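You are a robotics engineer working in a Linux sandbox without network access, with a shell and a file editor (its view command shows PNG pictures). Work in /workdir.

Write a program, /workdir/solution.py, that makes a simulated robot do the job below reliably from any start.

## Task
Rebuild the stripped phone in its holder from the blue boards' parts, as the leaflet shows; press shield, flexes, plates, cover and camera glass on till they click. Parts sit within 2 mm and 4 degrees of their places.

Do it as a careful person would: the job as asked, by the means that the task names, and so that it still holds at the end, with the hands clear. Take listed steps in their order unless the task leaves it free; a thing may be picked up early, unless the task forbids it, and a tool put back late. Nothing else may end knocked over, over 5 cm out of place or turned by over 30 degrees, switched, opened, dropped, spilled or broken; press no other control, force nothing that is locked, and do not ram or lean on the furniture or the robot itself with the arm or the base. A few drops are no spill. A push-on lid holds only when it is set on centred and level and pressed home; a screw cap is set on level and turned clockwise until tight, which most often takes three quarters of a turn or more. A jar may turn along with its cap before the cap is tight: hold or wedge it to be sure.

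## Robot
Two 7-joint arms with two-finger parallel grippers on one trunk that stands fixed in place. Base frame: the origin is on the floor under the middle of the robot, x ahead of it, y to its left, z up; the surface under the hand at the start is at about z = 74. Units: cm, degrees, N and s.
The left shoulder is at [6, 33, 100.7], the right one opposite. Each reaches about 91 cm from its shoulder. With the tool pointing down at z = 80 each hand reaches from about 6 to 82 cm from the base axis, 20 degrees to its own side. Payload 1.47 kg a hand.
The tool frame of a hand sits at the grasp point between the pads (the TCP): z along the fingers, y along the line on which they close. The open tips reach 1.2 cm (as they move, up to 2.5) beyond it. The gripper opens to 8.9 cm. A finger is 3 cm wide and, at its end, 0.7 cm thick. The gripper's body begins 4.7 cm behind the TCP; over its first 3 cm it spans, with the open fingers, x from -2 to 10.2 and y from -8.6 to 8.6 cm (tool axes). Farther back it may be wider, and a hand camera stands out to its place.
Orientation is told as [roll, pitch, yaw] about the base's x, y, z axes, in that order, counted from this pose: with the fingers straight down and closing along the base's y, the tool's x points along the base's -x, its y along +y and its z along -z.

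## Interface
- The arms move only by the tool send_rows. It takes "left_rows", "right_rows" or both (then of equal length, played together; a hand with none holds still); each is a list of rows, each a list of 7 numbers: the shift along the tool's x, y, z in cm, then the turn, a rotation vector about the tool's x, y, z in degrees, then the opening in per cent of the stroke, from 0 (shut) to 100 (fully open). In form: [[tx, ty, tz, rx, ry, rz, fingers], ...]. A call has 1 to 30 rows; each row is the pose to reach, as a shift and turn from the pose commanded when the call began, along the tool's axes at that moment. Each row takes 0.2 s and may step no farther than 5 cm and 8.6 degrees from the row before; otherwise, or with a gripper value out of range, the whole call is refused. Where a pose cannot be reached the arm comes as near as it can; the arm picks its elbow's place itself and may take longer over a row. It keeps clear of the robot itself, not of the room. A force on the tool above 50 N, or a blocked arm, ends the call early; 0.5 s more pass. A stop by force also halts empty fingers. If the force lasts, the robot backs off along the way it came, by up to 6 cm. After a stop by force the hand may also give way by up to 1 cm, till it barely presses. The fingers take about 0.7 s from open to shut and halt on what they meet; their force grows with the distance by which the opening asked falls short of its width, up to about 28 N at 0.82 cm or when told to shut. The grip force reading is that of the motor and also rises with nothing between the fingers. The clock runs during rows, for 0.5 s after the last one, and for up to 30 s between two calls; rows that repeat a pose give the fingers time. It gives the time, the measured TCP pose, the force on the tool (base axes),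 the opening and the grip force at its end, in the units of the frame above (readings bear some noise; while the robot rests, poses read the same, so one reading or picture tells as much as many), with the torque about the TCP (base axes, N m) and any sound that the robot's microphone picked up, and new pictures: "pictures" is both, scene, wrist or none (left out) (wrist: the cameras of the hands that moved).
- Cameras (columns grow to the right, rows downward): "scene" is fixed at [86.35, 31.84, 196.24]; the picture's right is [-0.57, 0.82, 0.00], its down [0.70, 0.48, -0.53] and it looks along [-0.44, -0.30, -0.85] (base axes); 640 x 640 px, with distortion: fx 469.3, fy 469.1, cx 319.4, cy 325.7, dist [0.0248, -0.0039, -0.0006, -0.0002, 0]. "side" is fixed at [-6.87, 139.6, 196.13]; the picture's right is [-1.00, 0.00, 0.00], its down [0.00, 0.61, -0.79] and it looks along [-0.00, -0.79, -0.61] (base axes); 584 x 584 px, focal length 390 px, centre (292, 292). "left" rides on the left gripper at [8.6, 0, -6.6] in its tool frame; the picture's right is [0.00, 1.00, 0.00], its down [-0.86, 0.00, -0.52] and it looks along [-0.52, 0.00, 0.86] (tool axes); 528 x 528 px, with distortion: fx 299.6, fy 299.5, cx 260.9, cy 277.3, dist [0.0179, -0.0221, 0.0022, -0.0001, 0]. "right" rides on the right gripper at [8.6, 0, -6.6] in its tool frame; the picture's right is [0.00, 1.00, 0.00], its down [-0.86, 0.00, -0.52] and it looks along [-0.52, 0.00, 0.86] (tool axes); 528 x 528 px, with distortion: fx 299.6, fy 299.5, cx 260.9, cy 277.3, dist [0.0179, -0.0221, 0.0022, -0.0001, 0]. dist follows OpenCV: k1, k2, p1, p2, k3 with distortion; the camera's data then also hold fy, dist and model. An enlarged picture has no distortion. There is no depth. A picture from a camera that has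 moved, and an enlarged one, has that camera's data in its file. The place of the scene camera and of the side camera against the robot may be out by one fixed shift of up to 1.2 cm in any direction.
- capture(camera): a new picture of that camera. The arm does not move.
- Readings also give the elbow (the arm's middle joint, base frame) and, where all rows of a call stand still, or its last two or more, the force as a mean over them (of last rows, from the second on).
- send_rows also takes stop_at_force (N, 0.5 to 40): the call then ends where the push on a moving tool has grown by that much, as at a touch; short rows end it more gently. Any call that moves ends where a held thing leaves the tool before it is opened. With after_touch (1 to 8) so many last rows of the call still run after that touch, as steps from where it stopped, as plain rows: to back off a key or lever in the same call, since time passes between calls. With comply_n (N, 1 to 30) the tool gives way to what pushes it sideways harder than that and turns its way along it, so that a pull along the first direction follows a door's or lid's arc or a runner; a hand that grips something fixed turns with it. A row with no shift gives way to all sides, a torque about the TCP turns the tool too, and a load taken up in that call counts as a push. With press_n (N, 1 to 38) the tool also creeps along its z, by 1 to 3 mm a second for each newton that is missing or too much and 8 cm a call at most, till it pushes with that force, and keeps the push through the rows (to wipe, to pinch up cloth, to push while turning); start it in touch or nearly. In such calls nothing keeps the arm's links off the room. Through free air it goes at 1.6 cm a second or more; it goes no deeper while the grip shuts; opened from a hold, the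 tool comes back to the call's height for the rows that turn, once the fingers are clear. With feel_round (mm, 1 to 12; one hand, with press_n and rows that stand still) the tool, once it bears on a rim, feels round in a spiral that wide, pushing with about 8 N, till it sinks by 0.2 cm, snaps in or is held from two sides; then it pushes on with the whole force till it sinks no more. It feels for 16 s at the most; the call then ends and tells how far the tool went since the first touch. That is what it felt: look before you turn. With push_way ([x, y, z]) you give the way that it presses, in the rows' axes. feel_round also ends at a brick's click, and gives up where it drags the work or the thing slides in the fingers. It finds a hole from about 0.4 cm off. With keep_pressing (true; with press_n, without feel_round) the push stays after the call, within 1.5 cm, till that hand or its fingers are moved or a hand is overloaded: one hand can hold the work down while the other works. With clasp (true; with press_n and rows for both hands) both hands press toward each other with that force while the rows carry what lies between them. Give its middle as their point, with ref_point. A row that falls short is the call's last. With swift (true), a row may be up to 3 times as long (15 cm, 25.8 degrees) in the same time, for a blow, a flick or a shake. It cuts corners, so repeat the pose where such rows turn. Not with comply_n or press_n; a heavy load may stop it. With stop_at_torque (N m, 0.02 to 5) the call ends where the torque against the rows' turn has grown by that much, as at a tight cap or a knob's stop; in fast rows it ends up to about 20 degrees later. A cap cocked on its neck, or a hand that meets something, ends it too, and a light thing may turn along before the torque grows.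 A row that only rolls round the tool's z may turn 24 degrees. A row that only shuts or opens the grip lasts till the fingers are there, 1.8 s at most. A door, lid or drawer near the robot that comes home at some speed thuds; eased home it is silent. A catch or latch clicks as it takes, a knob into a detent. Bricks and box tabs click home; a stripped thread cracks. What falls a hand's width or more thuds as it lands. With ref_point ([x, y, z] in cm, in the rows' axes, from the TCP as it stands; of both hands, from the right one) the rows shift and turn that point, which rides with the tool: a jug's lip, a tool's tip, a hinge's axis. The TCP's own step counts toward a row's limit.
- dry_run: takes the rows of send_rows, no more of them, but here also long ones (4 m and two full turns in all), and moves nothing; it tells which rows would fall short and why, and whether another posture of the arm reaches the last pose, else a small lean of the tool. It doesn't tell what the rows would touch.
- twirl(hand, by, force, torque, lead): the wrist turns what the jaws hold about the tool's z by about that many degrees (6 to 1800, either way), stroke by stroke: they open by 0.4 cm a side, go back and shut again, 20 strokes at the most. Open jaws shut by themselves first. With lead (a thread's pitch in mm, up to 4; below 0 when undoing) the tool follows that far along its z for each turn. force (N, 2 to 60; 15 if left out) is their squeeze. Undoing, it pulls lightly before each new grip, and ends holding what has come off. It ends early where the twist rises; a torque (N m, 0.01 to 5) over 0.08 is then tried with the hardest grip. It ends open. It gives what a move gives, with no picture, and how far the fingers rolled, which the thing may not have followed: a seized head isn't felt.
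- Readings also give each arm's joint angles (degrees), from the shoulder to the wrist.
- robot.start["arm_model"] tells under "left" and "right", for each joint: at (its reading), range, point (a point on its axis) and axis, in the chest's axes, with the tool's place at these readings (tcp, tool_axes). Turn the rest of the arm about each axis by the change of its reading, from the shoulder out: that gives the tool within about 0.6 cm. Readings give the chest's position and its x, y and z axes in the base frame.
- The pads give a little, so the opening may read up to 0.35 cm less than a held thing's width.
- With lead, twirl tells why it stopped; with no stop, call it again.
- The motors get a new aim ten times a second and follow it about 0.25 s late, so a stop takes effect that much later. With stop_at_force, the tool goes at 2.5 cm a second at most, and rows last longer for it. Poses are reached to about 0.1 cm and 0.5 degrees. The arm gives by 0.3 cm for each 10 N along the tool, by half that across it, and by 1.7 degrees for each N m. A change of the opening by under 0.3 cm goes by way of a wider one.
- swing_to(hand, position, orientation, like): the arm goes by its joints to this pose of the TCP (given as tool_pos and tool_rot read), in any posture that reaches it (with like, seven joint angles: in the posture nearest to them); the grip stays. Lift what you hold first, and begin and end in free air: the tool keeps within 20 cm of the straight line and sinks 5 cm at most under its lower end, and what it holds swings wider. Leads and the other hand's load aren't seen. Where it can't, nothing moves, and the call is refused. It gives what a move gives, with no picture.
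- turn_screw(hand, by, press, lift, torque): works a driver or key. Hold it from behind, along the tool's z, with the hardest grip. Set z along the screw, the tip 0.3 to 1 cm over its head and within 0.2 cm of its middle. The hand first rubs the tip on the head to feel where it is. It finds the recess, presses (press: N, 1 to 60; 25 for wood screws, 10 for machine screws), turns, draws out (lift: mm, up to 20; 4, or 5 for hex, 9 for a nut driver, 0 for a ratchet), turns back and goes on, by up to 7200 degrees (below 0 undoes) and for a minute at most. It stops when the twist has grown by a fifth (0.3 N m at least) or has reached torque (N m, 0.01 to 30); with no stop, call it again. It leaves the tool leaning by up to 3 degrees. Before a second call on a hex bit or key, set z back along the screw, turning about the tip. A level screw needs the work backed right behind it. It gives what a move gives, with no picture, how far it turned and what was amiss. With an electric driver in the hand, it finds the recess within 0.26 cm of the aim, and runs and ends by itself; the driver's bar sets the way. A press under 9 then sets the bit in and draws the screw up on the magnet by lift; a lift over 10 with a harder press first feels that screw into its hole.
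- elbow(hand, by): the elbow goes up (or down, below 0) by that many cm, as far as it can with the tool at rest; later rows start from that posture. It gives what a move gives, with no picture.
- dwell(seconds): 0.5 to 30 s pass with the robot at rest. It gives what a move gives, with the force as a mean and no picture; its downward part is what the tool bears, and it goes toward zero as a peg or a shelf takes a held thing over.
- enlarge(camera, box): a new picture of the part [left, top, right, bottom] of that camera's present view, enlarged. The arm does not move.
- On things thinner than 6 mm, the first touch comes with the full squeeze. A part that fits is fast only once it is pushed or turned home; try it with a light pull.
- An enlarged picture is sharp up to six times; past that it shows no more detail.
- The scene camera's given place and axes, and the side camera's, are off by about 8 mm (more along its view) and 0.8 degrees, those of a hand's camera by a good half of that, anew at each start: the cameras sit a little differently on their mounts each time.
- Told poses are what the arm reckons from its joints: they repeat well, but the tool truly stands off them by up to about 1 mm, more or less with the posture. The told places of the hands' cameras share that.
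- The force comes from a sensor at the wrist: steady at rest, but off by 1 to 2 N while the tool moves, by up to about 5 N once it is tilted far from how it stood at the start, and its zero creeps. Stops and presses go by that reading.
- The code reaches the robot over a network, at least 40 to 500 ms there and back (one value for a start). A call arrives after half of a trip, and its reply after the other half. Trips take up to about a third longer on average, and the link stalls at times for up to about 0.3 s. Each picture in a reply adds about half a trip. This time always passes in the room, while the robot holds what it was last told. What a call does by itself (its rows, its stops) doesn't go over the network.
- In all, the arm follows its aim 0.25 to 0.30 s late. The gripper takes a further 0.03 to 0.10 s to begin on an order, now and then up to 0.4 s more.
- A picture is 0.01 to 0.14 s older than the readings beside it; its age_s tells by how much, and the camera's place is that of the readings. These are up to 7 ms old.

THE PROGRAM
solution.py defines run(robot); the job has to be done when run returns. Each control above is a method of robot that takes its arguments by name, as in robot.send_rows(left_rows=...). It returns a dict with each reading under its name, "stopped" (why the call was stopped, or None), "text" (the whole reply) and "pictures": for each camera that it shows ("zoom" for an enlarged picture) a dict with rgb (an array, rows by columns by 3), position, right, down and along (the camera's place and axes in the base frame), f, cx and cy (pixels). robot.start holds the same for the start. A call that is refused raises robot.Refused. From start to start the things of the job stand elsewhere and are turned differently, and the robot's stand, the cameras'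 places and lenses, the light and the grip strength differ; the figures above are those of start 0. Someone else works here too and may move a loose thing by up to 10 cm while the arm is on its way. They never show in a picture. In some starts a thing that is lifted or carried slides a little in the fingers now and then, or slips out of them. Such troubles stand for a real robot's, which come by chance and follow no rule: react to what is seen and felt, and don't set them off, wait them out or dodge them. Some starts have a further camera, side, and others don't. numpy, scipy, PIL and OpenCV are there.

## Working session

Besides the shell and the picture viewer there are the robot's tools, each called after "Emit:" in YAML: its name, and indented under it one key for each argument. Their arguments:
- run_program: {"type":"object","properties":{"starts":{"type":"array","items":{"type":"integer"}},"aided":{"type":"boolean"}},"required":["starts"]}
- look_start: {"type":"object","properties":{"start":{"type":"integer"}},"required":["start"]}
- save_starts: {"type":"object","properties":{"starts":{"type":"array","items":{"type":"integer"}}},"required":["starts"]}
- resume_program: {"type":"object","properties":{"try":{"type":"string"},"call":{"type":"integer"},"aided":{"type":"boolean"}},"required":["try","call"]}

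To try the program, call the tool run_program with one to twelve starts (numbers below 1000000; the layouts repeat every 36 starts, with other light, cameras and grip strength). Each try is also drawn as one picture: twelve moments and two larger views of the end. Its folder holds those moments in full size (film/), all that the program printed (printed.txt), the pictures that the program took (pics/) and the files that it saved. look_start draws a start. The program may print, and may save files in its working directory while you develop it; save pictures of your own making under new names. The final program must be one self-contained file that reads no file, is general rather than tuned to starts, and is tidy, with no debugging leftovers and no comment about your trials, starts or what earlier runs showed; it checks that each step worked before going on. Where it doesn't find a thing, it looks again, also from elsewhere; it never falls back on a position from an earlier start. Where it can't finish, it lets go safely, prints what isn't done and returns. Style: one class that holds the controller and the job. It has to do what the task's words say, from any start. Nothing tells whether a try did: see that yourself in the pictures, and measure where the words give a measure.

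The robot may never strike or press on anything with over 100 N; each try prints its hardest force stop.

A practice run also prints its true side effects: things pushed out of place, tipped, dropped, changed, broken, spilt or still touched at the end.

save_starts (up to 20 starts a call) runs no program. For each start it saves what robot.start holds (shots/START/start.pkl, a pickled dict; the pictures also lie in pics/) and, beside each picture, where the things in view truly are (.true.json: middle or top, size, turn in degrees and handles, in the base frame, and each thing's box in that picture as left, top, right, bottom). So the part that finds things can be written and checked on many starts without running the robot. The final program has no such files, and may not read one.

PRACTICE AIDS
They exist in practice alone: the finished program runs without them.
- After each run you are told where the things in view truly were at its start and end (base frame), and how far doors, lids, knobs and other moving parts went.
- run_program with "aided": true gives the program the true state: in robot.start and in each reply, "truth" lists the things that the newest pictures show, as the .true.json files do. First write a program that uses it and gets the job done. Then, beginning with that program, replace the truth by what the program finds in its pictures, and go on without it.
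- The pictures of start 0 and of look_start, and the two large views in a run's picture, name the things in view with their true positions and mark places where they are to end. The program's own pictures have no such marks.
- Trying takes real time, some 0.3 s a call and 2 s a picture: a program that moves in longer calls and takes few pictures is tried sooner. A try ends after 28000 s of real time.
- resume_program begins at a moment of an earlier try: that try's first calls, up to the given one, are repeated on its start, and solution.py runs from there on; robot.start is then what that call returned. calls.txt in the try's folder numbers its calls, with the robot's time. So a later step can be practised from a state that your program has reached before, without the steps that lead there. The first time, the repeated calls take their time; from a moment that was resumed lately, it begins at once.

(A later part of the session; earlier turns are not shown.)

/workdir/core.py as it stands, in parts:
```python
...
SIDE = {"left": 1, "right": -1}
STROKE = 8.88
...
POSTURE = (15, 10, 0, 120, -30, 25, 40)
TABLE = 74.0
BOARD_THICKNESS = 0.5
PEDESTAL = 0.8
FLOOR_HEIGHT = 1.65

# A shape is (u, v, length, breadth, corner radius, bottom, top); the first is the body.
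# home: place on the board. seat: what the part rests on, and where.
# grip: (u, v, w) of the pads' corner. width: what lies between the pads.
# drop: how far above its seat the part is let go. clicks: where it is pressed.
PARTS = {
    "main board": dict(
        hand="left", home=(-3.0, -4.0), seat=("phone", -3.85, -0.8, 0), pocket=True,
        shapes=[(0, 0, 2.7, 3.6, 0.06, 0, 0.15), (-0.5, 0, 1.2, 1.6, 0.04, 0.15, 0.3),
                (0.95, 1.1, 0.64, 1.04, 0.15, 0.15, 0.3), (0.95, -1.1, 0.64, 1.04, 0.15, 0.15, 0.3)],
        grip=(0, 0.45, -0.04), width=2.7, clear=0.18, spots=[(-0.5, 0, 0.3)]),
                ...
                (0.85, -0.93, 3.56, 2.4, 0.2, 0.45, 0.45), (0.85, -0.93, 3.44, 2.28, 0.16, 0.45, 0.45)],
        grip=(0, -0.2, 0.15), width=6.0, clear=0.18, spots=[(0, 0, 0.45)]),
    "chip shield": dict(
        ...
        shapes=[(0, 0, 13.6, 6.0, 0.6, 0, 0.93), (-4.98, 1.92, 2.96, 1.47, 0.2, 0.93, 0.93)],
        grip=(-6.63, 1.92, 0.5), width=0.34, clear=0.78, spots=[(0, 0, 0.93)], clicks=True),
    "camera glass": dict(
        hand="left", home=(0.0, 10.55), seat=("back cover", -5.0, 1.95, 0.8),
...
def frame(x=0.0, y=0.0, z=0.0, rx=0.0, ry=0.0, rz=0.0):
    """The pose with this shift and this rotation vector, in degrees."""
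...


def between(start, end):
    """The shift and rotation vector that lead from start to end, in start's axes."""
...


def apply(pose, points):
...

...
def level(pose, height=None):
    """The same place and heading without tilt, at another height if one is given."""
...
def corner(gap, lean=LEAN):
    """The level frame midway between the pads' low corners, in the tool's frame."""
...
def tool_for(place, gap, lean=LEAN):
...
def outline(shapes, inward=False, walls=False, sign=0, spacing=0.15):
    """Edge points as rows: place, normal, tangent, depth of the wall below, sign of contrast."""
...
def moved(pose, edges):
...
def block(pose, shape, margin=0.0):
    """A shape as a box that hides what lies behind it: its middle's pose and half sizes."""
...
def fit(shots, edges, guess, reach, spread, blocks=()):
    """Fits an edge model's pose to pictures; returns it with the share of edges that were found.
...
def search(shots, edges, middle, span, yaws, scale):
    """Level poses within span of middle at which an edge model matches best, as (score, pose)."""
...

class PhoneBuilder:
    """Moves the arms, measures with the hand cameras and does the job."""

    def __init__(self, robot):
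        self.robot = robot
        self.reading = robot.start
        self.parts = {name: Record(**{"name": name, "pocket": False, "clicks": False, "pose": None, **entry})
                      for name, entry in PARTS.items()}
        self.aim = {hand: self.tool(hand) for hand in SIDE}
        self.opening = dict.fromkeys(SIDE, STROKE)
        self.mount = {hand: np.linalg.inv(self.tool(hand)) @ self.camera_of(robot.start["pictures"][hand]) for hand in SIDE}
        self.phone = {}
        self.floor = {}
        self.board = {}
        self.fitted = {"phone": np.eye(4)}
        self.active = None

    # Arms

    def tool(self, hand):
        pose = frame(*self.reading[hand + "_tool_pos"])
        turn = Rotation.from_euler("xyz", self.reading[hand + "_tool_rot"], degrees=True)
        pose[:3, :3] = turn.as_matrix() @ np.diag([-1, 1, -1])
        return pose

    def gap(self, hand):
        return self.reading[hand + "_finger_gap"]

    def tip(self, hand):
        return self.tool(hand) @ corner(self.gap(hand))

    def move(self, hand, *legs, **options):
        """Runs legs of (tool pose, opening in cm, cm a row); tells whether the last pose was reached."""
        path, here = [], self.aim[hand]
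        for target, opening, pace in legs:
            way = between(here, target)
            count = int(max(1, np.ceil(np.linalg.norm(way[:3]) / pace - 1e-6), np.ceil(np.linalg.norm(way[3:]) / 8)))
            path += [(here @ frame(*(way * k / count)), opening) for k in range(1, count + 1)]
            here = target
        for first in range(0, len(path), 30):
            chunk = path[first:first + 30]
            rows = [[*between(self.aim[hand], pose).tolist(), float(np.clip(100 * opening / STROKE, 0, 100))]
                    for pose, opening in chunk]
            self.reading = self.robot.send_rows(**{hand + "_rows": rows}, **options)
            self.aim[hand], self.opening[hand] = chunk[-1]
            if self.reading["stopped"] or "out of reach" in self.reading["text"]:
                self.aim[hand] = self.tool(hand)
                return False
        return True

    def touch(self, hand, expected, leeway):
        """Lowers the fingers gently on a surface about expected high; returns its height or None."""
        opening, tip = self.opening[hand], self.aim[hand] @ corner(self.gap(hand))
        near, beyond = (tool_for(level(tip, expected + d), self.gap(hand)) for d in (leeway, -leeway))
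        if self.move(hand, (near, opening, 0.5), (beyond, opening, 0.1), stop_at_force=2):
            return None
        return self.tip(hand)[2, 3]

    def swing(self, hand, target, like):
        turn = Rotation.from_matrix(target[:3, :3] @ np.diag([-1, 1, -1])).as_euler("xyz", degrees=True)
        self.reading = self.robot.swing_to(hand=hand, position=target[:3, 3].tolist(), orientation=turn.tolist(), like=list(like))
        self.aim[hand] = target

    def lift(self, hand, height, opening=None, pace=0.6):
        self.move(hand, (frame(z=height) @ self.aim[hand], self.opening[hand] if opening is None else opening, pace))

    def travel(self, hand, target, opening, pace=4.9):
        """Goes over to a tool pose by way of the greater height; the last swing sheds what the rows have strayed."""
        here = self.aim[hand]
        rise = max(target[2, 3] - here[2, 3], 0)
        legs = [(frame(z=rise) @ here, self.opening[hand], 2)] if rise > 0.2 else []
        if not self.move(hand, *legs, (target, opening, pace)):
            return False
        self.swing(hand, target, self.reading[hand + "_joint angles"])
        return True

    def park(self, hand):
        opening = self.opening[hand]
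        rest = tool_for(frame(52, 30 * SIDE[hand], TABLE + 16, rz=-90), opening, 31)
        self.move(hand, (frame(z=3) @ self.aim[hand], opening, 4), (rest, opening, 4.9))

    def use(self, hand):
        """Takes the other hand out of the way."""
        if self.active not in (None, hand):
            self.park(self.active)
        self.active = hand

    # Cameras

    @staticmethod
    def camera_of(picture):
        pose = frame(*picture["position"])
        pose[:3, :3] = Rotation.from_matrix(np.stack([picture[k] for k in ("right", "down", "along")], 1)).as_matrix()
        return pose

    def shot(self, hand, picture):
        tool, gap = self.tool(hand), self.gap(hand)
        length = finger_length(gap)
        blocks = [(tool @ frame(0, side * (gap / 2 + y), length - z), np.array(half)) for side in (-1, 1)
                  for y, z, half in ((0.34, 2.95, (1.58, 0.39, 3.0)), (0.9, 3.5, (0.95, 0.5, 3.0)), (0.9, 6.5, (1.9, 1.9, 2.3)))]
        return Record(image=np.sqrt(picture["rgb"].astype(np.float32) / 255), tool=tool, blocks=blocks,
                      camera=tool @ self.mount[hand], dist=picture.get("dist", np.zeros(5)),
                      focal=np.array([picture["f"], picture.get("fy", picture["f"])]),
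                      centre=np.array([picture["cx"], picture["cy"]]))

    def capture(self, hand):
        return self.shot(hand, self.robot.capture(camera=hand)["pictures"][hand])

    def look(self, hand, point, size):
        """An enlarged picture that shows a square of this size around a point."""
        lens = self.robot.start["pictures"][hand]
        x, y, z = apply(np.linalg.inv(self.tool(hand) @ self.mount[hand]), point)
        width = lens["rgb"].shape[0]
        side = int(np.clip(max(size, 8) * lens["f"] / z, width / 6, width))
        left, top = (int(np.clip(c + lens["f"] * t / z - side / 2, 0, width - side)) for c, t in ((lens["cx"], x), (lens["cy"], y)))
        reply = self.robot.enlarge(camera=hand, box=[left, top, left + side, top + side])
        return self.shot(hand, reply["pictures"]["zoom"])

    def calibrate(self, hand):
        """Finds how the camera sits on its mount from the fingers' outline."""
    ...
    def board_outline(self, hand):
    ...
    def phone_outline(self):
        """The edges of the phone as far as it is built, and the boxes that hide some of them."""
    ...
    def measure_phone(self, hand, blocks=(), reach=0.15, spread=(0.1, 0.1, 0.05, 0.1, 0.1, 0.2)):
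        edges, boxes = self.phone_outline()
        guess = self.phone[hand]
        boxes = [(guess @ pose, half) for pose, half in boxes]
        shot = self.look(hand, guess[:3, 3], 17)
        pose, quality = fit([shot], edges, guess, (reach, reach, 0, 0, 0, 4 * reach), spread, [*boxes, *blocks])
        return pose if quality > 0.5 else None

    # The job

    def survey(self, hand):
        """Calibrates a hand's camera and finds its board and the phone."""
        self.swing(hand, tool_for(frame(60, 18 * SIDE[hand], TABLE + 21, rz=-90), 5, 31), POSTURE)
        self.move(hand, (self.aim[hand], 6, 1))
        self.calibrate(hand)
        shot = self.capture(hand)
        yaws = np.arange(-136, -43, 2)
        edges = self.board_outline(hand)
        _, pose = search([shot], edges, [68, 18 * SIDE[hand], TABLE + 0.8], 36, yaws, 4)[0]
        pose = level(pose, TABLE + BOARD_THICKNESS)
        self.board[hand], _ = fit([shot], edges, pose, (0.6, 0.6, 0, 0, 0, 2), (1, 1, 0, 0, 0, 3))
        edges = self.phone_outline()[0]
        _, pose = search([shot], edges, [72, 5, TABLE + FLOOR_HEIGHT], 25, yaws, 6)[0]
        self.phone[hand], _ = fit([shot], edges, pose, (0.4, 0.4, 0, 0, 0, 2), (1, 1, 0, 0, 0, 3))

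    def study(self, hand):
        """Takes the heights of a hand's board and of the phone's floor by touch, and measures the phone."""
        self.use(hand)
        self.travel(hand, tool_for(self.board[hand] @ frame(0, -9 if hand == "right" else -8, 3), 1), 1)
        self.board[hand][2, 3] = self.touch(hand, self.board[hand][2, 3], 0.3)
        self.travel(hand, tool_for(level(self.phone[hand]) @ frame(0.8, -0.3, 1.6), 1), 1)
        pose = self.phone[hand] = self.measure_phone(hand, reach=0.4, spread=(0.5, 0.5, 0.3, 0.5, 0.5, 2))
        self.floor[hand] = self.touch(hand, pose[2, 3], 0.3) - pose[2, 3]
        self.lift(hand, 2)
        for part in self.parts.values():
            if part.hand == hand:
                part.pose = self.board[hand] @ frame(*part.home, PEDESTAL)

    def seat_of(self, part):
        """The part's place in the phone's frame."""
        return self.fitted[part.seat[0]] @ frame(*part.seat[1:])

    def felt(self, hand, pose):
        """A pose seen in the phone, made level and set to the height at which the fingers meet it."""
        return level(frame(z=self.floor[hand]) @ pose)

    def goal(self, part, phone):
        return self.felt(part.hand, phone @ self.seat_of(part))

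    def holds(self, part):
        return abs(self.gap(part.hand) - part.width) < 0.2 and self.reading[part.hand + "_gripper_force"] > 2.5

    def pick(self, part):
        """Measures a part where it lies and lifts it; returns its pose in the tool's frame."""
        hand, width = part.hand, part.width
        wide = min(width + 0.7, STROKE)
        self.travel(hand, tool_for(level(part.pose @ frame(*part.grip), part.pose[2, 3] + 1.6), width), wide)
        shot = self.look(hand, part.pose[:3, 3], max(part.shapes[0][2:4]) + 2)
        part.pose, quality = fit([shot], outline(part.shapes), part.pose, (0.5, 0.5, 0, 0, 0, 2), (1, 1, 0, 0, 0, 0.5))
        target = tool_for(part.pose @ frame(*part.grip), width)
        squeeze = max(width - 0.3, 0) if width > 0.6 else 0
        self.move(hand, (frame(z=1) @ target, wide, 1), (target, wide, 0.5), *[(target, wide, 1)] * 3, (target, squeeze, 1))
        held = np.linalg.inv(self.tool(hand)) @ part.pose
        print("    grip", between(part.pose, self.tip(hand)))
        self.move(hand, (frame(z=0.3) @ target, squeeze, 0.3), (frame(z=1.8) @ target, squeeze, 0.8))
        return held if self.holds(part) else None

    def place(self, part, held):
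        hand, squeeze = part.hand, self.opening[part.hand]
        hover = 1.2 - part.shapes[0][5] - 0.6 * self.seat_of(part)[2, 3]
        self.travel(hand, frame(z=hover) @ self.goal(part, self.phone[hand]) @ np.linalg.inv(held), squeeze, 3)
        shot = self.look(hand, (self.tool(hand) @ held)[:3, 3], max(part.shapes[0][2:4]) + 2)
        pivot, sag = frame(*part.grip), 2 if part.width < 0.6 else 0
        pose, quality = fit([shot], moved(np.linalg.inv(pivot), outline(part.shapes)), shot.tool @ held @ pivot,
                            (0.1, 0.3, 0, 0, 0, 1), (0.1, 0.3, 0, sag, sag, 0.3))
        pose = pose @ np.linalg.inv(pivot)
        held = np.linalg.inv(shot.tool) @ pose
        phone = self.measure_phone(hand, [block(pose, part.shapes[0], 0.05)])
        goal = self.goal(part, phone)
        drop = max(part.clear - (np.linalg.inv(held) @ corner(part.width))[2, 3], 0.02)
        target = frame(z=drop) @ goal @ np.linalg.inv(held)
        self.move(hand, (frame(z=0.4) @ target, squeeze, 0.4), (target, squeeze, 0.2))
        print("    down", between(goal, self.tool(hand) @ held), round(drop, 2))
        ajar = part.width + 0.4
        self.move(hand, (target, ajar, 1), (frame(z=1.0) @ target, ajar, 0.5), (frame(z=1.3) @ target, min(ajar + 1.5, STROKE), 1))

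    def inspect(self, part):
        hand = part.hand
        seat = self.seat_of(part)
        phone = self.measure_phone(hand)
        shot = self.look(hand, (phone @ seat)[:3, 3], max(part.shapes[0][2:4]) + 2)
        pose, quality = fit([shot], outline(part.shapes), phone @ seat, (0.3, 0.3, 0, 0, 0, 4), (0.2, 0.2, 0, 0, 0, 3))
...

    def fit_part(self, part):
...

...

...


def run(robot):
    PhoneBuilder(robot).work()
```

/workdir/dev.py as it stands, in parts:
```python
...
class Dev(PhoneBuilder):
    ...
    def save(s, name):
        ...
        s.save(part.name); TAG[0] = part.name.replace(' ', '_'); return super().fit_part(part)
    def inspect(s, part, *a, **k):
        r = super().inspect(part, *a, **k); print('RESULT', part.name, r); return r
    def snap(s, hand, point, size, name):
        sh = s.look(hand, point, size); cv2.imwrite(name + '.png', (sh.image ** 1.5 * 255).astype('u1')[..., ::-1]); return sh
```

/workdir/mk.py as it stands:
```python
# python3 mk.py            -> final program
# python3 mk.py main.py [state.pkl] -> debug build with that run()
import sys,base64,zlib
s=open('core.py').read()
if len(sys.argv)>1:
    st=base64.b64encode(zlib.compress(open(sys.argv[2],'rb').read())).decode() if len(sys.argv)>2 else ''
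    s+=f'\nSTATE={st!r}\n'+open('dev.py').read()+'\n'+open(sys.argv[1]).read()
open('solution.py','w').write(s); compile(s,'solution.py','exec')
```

View /workdir/tmp/a.png

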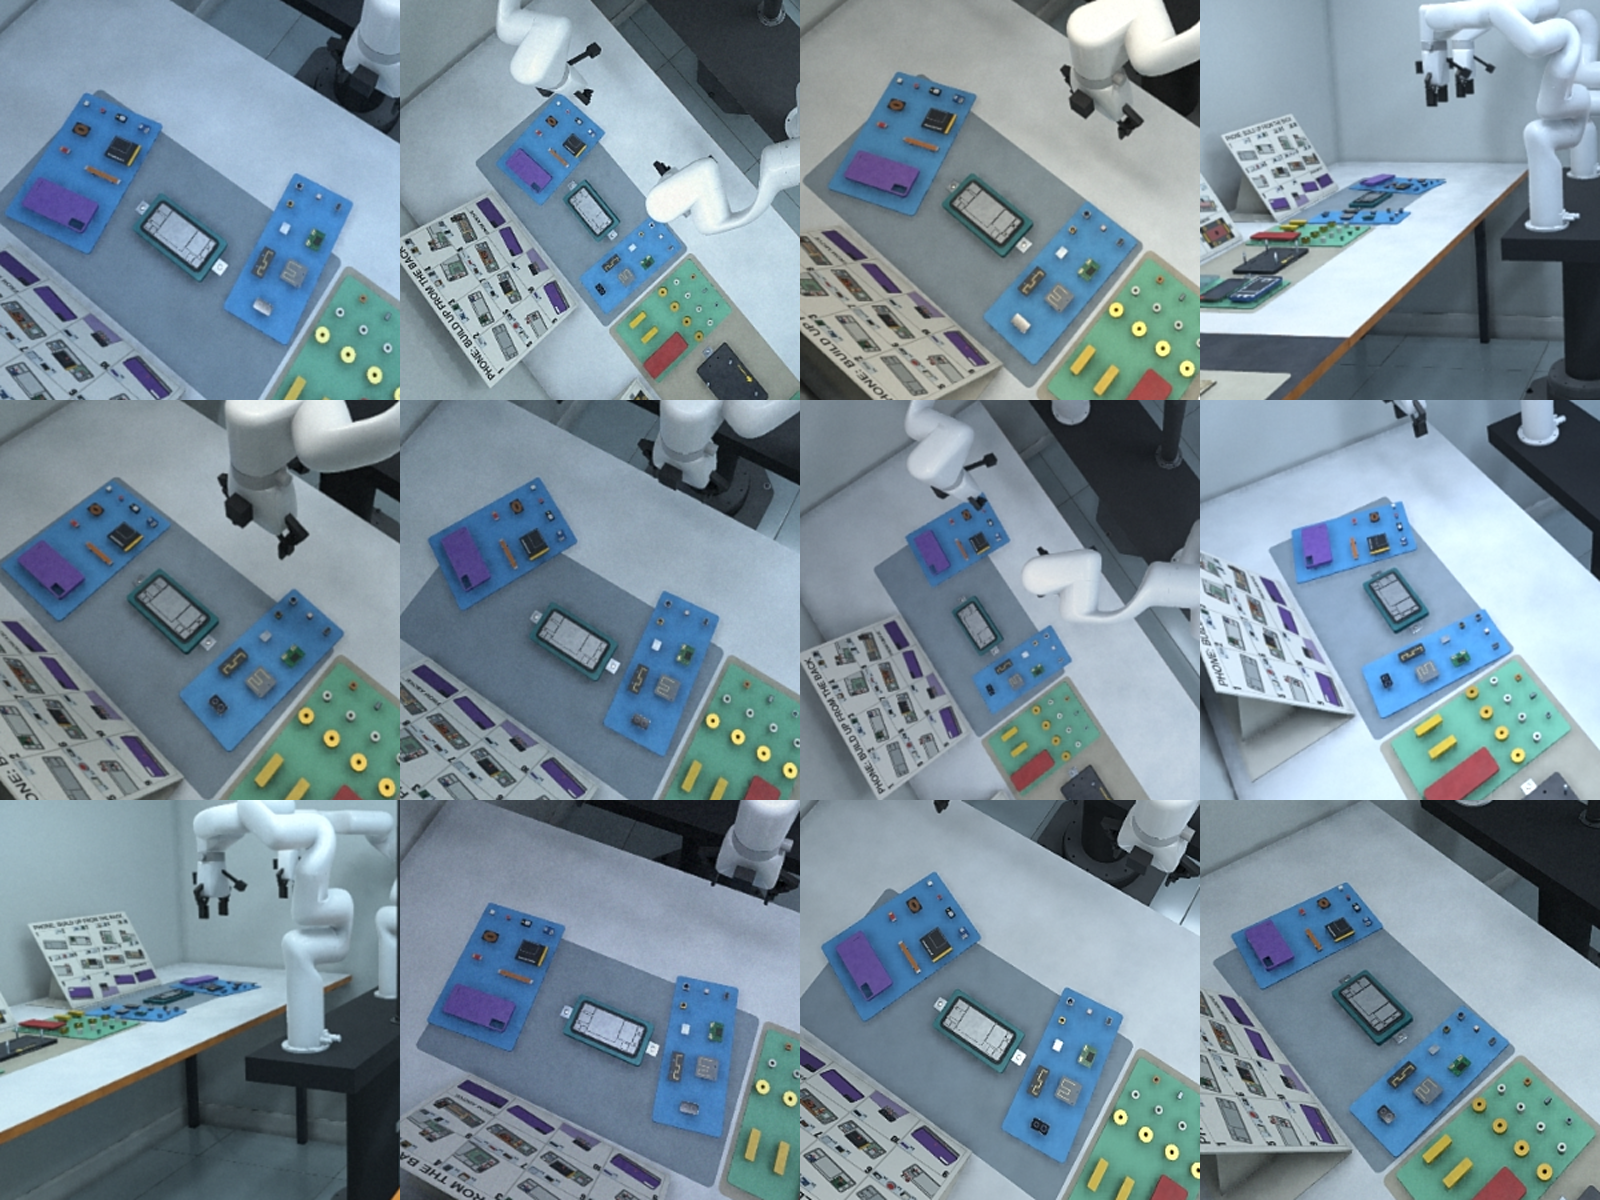

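```bash
cd /workdir && cp core.py core_v2.py && python3 - <<'E'
s=open('core.py').read()
head,rest=s.split('class PhoneBuilder:')
head=head.replace('''# A shape is (u, v, length, breadth, corner radius, bottom, top); the first is the body.
# home: place on the board. seat: what the part rests on, and where.
# grip: (u, v, w) of the pads' corner. width: what lies between the pads.
# drop: how far above its seat the part is let go. clicks: where it is pressed.
''','''# The parts, by the leaflet's steps.
# home: place on the board. seat: what the part rests on, and where.
# shapes: each (u, v, length, breadth, corner radius, bottom, top); the first is the body.
# grip: (u, v, w) of the pads' corner. width: what lies between the pads.
# clear: least height of that corner above the seat. spots: where the part is pressed.
# ends: where a fingertip slides it, if not at its spots.
''')
head=head.replace('''grip=(0, -0.2, 0.15), width=6.0, clear=0.18, spots=[(0, 0, 0.45)]),''','''grip=(0, -0.2, 0.15), width=6.0, clear=0.18, spots=[(0, 0, 0.45)], ends=[(-2, 0, 0.45), (2, 0, 0.45)]),''')
head=head.replace('''clear=0.78, spots=[(0, 0, 0.93)], clicks=True),''','''clear=0.78, spots=[(0, 0, 0.93)],
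        ends=[(-4.5, -0.5, 0.93), (4.5, 0, 0.93)], clicks=True),''')
body='''class PhoneBuilder:
    """Moves the arms, measures with the hand cameras and does the job."""

    def __init__(self, robot):
        self.robot = robot
        self.reading = robot.start
        usual = dict(pocket=False, clicks=False, ends=None, pose=None)
        self.parts = {name: Record(name=name, **{**usual, **entry}) for name, entry in PARTS.items()}
        self.aim = {hand: self.tool(hand) for hand in SIDE}
        self.opening = dict.fromkeys(SIDE, STROKE)
        self.mount = {hand: np.linalg.inv(self.tool(hand)) @ self.camera_of(robot.start["pictures"][hand]) for hand in SIDE}
        self.phone = {}
        self.floor = {}
        self.board = {}
        self.fitted = {"phone": np.eye(4)}
        self.active = None
        self.clicked = False

    # Arms

    def tool(self, hand):
        pose = frame(*self.reading[hand + "_tool_pos"])
        turn = Rotation.from_euler("xyz", self.reading[hand + "_tool_rot"], degrees=True)
        pose[:3, :3] = turn.as_matrix() @ np.diag([-1, 1, -1])
        return pose

    def gap(self, hand):
        return self.reading[hand + "_finger_gap"]

    def tip(self, hand):
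        return self.tool(hand) @ corner(self.gap(hand))

    def note(self, reply):
        self.reading = reply
        self.clicked |= "snap" in str(reply.get("heard"))

    def move(self, hand, *legs, **options):
        """Runs legs of (tool pose, opening in cm, cm a row); tells whether the last pose was reached."""
        path, here = [], self.aim[hand]
        for target, opening, pace in legs:
            way = between(here, target)
            count = int(max(1, np.ceil(np.linalg.norm(way[:3]) / pace - 1e-6), np.ceil(np.linalg.norm(way[3:]) / 8)))
            path += [(here @ frame(*(way * k / count)), opening) for k in range(1, count + 1)]
            here = target
        for first in range(0, len(path), 30):
            chunk = path[first:first + 30]
            rows = [[*between(self.aim[hand], pose).tolist(), float(np.clip(100 * opening / STROKE, 0, 100))]
                    for pose, opening in chunk]
            self.note(self.robot.send_rows(**{hand + "_rows": rows}, **options))
            self.aim[hand], self.opening[hand] = chunk[-1]
            if self.reading["stopped"] or "out of reach" in self.reading["text"]:
                self.aim[hand] = self.tool(hand)
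                return False
        return True

    def swing(self, hand, target, like):
        """Goes to a tool pose by the joints; tells whether the robot could."""
        turn = Rotation.from_matrix(target[:3, :3] @ np.diag([-1, 1, -1])).as_euler("xyz", degrees=True)
        try:
            self.note(self.robot.swing_to(hand=hand, position=target[:3, 3].tolist(), orientation=turn.tolist(), like=list(like)))
        except self.robot.Refused:
            return False
        self.aim[hand] = self.tool(hand) if self.reading["stopped"] else target
        return not self.reading["stopped"]

    def lift(self, hand, height, opening=None, pace=0.6):
        self.move(hand, (frame(z=height) @ self.aim[hand], self.opening[hand] if opening is None else opening, pace))

    def travel(self, hand, target, opening, pace=4.9):
        """Goes over to a tool pose by way of the greater height; the last swing sheds what the rows have strayed."""
        here = self.aim[hand]
        rise = max(target[2, 3] - here[2, 3], 0)
        legs = [(frame(z=rise) @ here, self.opening[hand], 2)] if rise > 0.2 else []
        if not self.move(hand, *legs, (target, opening, pace)):
            return False
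        self.swing(hand, target, self.reading[hand + "_joint angles"])
        return True

    def reach(self, hand, target, opening):
        """Travels with empty fingers; where the rows fall short, comes down again from the usual posture."""
        if self.travel(hand, target, opening):
            return True
        self.lift(hand, 10, pace=3)
        return self.swing(hand, frame(z=10) @ target, POSTURE) and self.travel(hand, target, opening)

    def touch(self, hand, expected, leeway):
        """Lowers the fingers gently on a surface about expected high; returns its height or None."""
        opening, tip = self.opening[hand], self.aim[hand] @ corner(self.gap(hand))
        near, beyond = (tool_for(level(tip, expected + d), self.gap(hand)) for d in (leeway, -leeway))
        if self.move(hand, (near, opening, 0.5), (beyond, opening, 0.1), stop_at_force=2):
            return None
        return self.tip(hand)[2, 3]

    def push(self, hand, force):
        """Presses straight down from a touch, then lifts off."""
        here = self.aim[hand]
        self.move(hand, *[(here, self.opening[hand], 1)] * 10, press_n=force, push_way=(-here[2, :3]).tolist(), comply_n=2)
        self.lift(hand, force / 10 + 1.2)
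        self.aim[hand] = self.tool(hand)

    def park(self, hand):
        opening = self.opening[hand]
        rest = tool_for(frame(52, 30 * SIDE[hand], TABLE + 16, rz=-90), opening, 31)
        self.move(hand, (frame(z=3) @ self.aim[hand], opening, 4), (rest, opening, 4.9))

    def use(self, hand):
        """Takes the other hand out of the way."""
        if self.active not in (None, hand):
            self.park(self.active)
        self.active = hand

'''+rest[rest.index('    # Cameras'):rest.index('    # The job')]+'''    # The job

    def survey(self, hand):
        """Calibrates a hand's camera and finds its board and the phone, from another place if need be."""
        yaws = np.arange(-136, -43, 2)
        for x, y, height in ((60, 18, 21), (64, 14, 27), (56, 24, 27), (64, 22, 16)):
            if not self.swing(hand, tool_for(frame(x, y * SIDE[hand], TABLE + height, rz=-90), 5, 31), POSTURE):
                continue
            self.move(hand, (self.aim[hand], 6, 1))
            if not self.calibrate(hand):
                continue
            shot = self.capture(hand)
            for found, edges, middle, span, lies, scale in (
                    (self.board, self.board_outline(hand), (68, 18 * SIDE[hand], TABLE + PEDESTAL), 36, BOARD_THICKNESS, 4),
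                    (self.phone, self.phone_outline()[0], (72, 5, TABLE + FLOOR_HEIGHT), 25, FLOOR_HEIGHT, 6)):
                _, pose = search([shot], edges, middle, span, yaws, scale)[0]
                pose, quality = fit([shot], edges, level(pose, TABLE + lies), (0.5, 0.5, 0, 0, 0, 2), (1, 1, 0, 0, 0, 3))
                if quality > 0.65:
                    found[hand] = pose
            if hand in self.board and hand in self.phone:
                return
        raise RuntimeError(f"the {hand} hand's camera does not find its board and the phone")

    def sound(self, hand, place):
        """The height at which the fingertips meet a surface that is seen at this place."""
        for _ in range(3):
            self.reach(hand, tool_for(level(place) @ frame(z=1.6), 1), 1)
            height = self.touch(hand, place[2, 3], 0.4)
            self.lift(hand, 2, pace=1)
            if height is not None and abs(height - place[2, 3]) < 0.25:
                return height
        raise RuntimeError(f"the {hand} hand does not feel a surface where it is seen")

    def study(self, hand):
        """Takes the heights of a hand's board and of the phone's floor by touch, and measures the phone."""
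        self.use(hand)
        self.board[hand][2, 3] = self.sound(hand, self.board[hand] @ frame(0, -9 if hand == "right" else -8))
        for part in self.parts.values():
            if part.hand == hand:
                part.pose = self.board[hand] @ frame(*part.home, PEDESTAL)
        self.reach(hand, tool_for(level(self.phone[hand]) @ frame(0.8, -0.3, 1.6), 1), 1)
        self.phone[hand] = self.measure_phone(hand, reach=0.4, spread=(0.5, 0.5, 0.3, 0.5, 0.5, 2))
        middle = self.phone[hand] @ frame(0.8, -0.3)
        self.floor[hand] = self.sound(hand, middle) - middle[2, 3]

    def seat_of(self, part):
        """The part's place in the phone's frame."""
        return self.fitted[part.seat[0]] @ frame(*part.seat[1:])

    def felt(self, hand, pose):
        """A pose seen in the phone, made level and set to the height at which the fingers meet it."""
        return level(frame(z=self.floor[hand]) @ pose)

    def goal(self, part, phone):
        return self.felt(part.hand, phone @ self.seat_of(part))

    def holds(self, part):
        return abs(self.gap(part.hand) - part.width) < 0.2 and self.reading[part.hand + "_gripper_force"] > 2.5

    def view(self, part, pose):
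        return self.look(part.hand, pose[:3, 3], max(part.shapes[0][2:4]) + 2)

    def approach(self, part, pose):
        """Brings the open fingers over a place and measures the part there; tells whether it is seen."""
        over = tool_for(level(pose @ frame(*part.grip), max(pose[2, 3], TABLE + 1.2) + 1.6), part.width)
        if not self.reach(part.hand, over, min(part.width + 0.7, STROKE)):
            return False
        pose, quality = fit([self.view(part, pose)], outline(part.shapes), pose, (0.5, 0.5, 0, 0, 0, 3), (1, 1, 0, 0, 0, 1))
        if quality > 0.62:
            part.pose = pose
        return quality > 0.62

    def locate(self, part):
        return self.approach(part, part.pose)

    def pick(self, part):
        """Lifts a part from where it was measured; returns its pose in the tool's frame, or None."""
        hand, width = part.hand, part.width
        wide, squeeze = self.opening[hand], max(width - 0.3, 0) if width > 0.6 else 0
        target = tool_for(part.pose @ frame(*part.grip), width)
        self.move(hand, (frame(z=1) @ target, wide, 1), (target, wide, 0.5), *[(target, wide, 1)] * 3, (target, squeeze, 1))
        held = np.linalg.inv(self.tool(hand)) @ part.pose
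        self.move(hand, (frame(z=0.3) @ target, squeeze, 0.3), (frame(z=1.8) @ target, squeeze, 0.8))
        return held if self.holds(part) else None

    def regard(self, part, held):
        """Measures how a part sits in the fingers; returns its pose in the tool's frame, or None."""
        if not self.holds(part):
            return None
        tool = self.tool(part.hand)
        pivot, sag = frame(*part.grip), 2 if part.width < 0.6 else 0
        pose, quality = fit([self.view(part, tool @ held)], moved(np.linalg.inv(pivot), outline(part.shapes)), tool @ held @ pivot,
                            (0.1, 0.3, 0, 0, 0, 1), (0.1, 0.3, 0, sag, sag, 0.3))
        return np.linalg.inv(tool) @ pose @ np.linalg.inv(pivot) if quality > 0.5 else held

    def release(self, part, target):
        hand, squeeze, ajar = part.hand, self.opening[part.hand], part.width + 0.4
        self.move(hand, (frame(z=0.4) @ target, squeeze, 0.4), (target, squeeze, 0.2))
        self.move(hand, (target, ajar, 1), (frame(z=1.0) @ target, ajar, 0.5), (frame(z=1.3) @ target, min(ajar + 1.5, STROKE), 1))

    def place(self, part, held):
        """Carries a part to its seat and lets it go; tells whether it got there."""
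        hand = part.hand
        hover = 1.2 - part.shapes[0][5] - 0.6 * self.seat_of(part)[2, 3]
        self.travel(hand, frame(z=hover) @ self.goal(part, self.phone[hand]) @ np.linalg.inv(held), self.opening[hand], 3)
        part.pose = level(self.tool(hand) @ held, part.pose[2, 3])
        held = self.regard(part, held)
        if held is None:
            return False
        phone = self.measure_phone(hand, [block(self.tool(hand) @ held, part.shapes[0], 0.05)])
        drop = max(part.clear - (np.linalg.inv(held) @ corner(part.width))[2, 3], 0.02)
        self.release(part, frame(z=drop) @ self.goal(part, phone) @ np.linalg.inv(held))
        return True

    def inspect(self, part):
        """Measures a part in the phone; returns its pose in its seat's frame, or None."""
        seat = self.seat_of(part)
        phone = self.measure_phone(part.hand)
        pose, quality = fit([self.view(part, phone @ seat)], outline(part.shapes), phone @ seat,
                            (0.3, 0.3, 0, 0, 0, 4), (0.2, 0.2, 0, 0, 0, 3))
        part.pose = self.felt(part.hand, pose)
        return level(np.linalg.inv(phone @ seat) @ pose, 0) if quality > 0.55 else None

    def feel(self, part, spot):
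        """Sets the shut fingertips on a spot of a part; returns how proud it stands, or None."""
        place = part.pose @ frame(*spot)
        self.reach(part.hand, tool_for(frame(z=1) @ place, 0.1), 0.1)
        height = self.touch(part.hand, place[2, 3] + 0.15, 0.4)
        return None if height is None else height - place[2, 3]

    def slide(self, part, offset):
        """Draws a part toward its seat under a fingertip."""
        hand = part.hand
        spot = max(part.ends or part.spots, key=lambda point: np.linalg.norm(apply(offset, point) - point))
        way = part.pose[:3, :3] @ (spot - apply(offset, spot))
        if self.feel(part, spot) is not None:
            down = frame(z=-0.1) @ self.aim[hand]
            way *= 1 + (0.08 if part.pocket else 0.02) / np.linalg.norm(way)
            self.move(hand, (down, 0.1, 1), (down, 0.1, 1), *[(frame(*way) @ down, 0.1, 0.1)] * 3)
        self.lift(hand, 1.3)
        self.lift(hand, 0, opening=STROKE)

    def press(self, part):
        """Feels whether a part lies flat, and presses it if it has to click; tells whether it is home."""
        for spot in part.spots:
            proud = self.feel(part, spot)
            if part.clicks and proud is not None and -0.15 < proud < 0.25:
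                self.push(part.hand, 8 if self.clicked else 16)
            else:
                self.lift(part.hand, 1.3)
        return self.clicked if part.clicks else proud is not None and -0.1 < proud < 0.13

    def settle(self, part):
        """Checks a part that was let go over its seat and brings it home; tells whether it is."""
        half = np.array([*part.shapes[0][2:4], 0]) / 2
        corners = half * [[1, 1, 0], [1, -1, 0], [-1, 1, 0], [-1, -1, 0]]
        for attempt in range(6):
            offset = self.inspect(part)
            if offset is None:
                return False
            stray = abs(apply(offset, corners) - corners).max()
            if stray < (0.075 if part.pocket else 0.13) + 0.01 * attempt or self.clicked:
                if self.press(part):
                    self.fitted[part.name] = self.seat_of(part) @ offset
                    return True
            self.slide(part, offset)
        return False

    def fit_part(self, part):
        self.use(part.hand)
        self.clicked = False
        for _ in range(4):
            if not self.locate(part):
                raise RuntimeError(f"the {part.name} is not to be found")
            held = self.pick(part)
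            if held is not None and self.place(part, held) and self.settle(part):
                return
        raise RuntimeError(f"the {part.name} does not go home")

    def prepare(self):
        for hand in SIDE:
            self.survey(hand)
        self.active = "left"
        for hand in ("right", "left"):
            self.study(hand)

    def work(self):
        try:
            self.prepare()
            for part in self.parts.values():
                self.fit_part(part)
        except (RuntimeError, self.robot.Refused) as trouble:
            print("Stopped:", trouble)
        if self.active:
            self.park(self.active)
        missing = [name for name in self.parts if name not in self.fitted]
        print("Not fitted: " + ", ".join(missing) if missing else "The phone is rebuilt.")


def run(robot):
    PhoneBuilder(robot).work()
'''
body=body.replace('''        return pose if quality > 0.5 else None

    # The job''','''        return pose if quality > 0.45 else guess

    # The job''')
open('core.py','w').write(head+body)
d=open('dev.py').read()
d=d.replace('''    def inspect(s, part, *a, **k):
        r = super().inspect(part, *a, **k); print('RESULT', part.name, r); return r
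''','''    def inspect(s, part, *a, **k):
        r = super().inspect(part, *a, **k); print('RESULT', part.name, None if r is None else between(np.eye(4), r)[[0, 1, 5]]); return r
    def feel(s, part, *a, **k):
        r = super().feel(part, *a, **k); print('HEIGHT', part.name, r if r is None else round(r, 3)); return r
    def slide(s, part, *a, **k):
        print('SLIDE', part.name); return super().slide(part, *a, **k)
    def pick(s, part, *a, **k):
        r = super().pick(part, *a, **k); print('GRIP', part.name, None if r is None else (np.linalg.inv(r) @ corner(part.width))[:3, 3]); return r
    def release(s, part, target):
        print('TARGET', (target @ corner(part.width))[:3, 3]); return super().release(part, target)
''')
open('dev.py','w').write(d)
open('m0.py','w').write('''def run(robot):
    b=Dev(robot); b.work(); b.save('end')
''')
E
python3 mk.py m0.py
```

```text
(no output)
```

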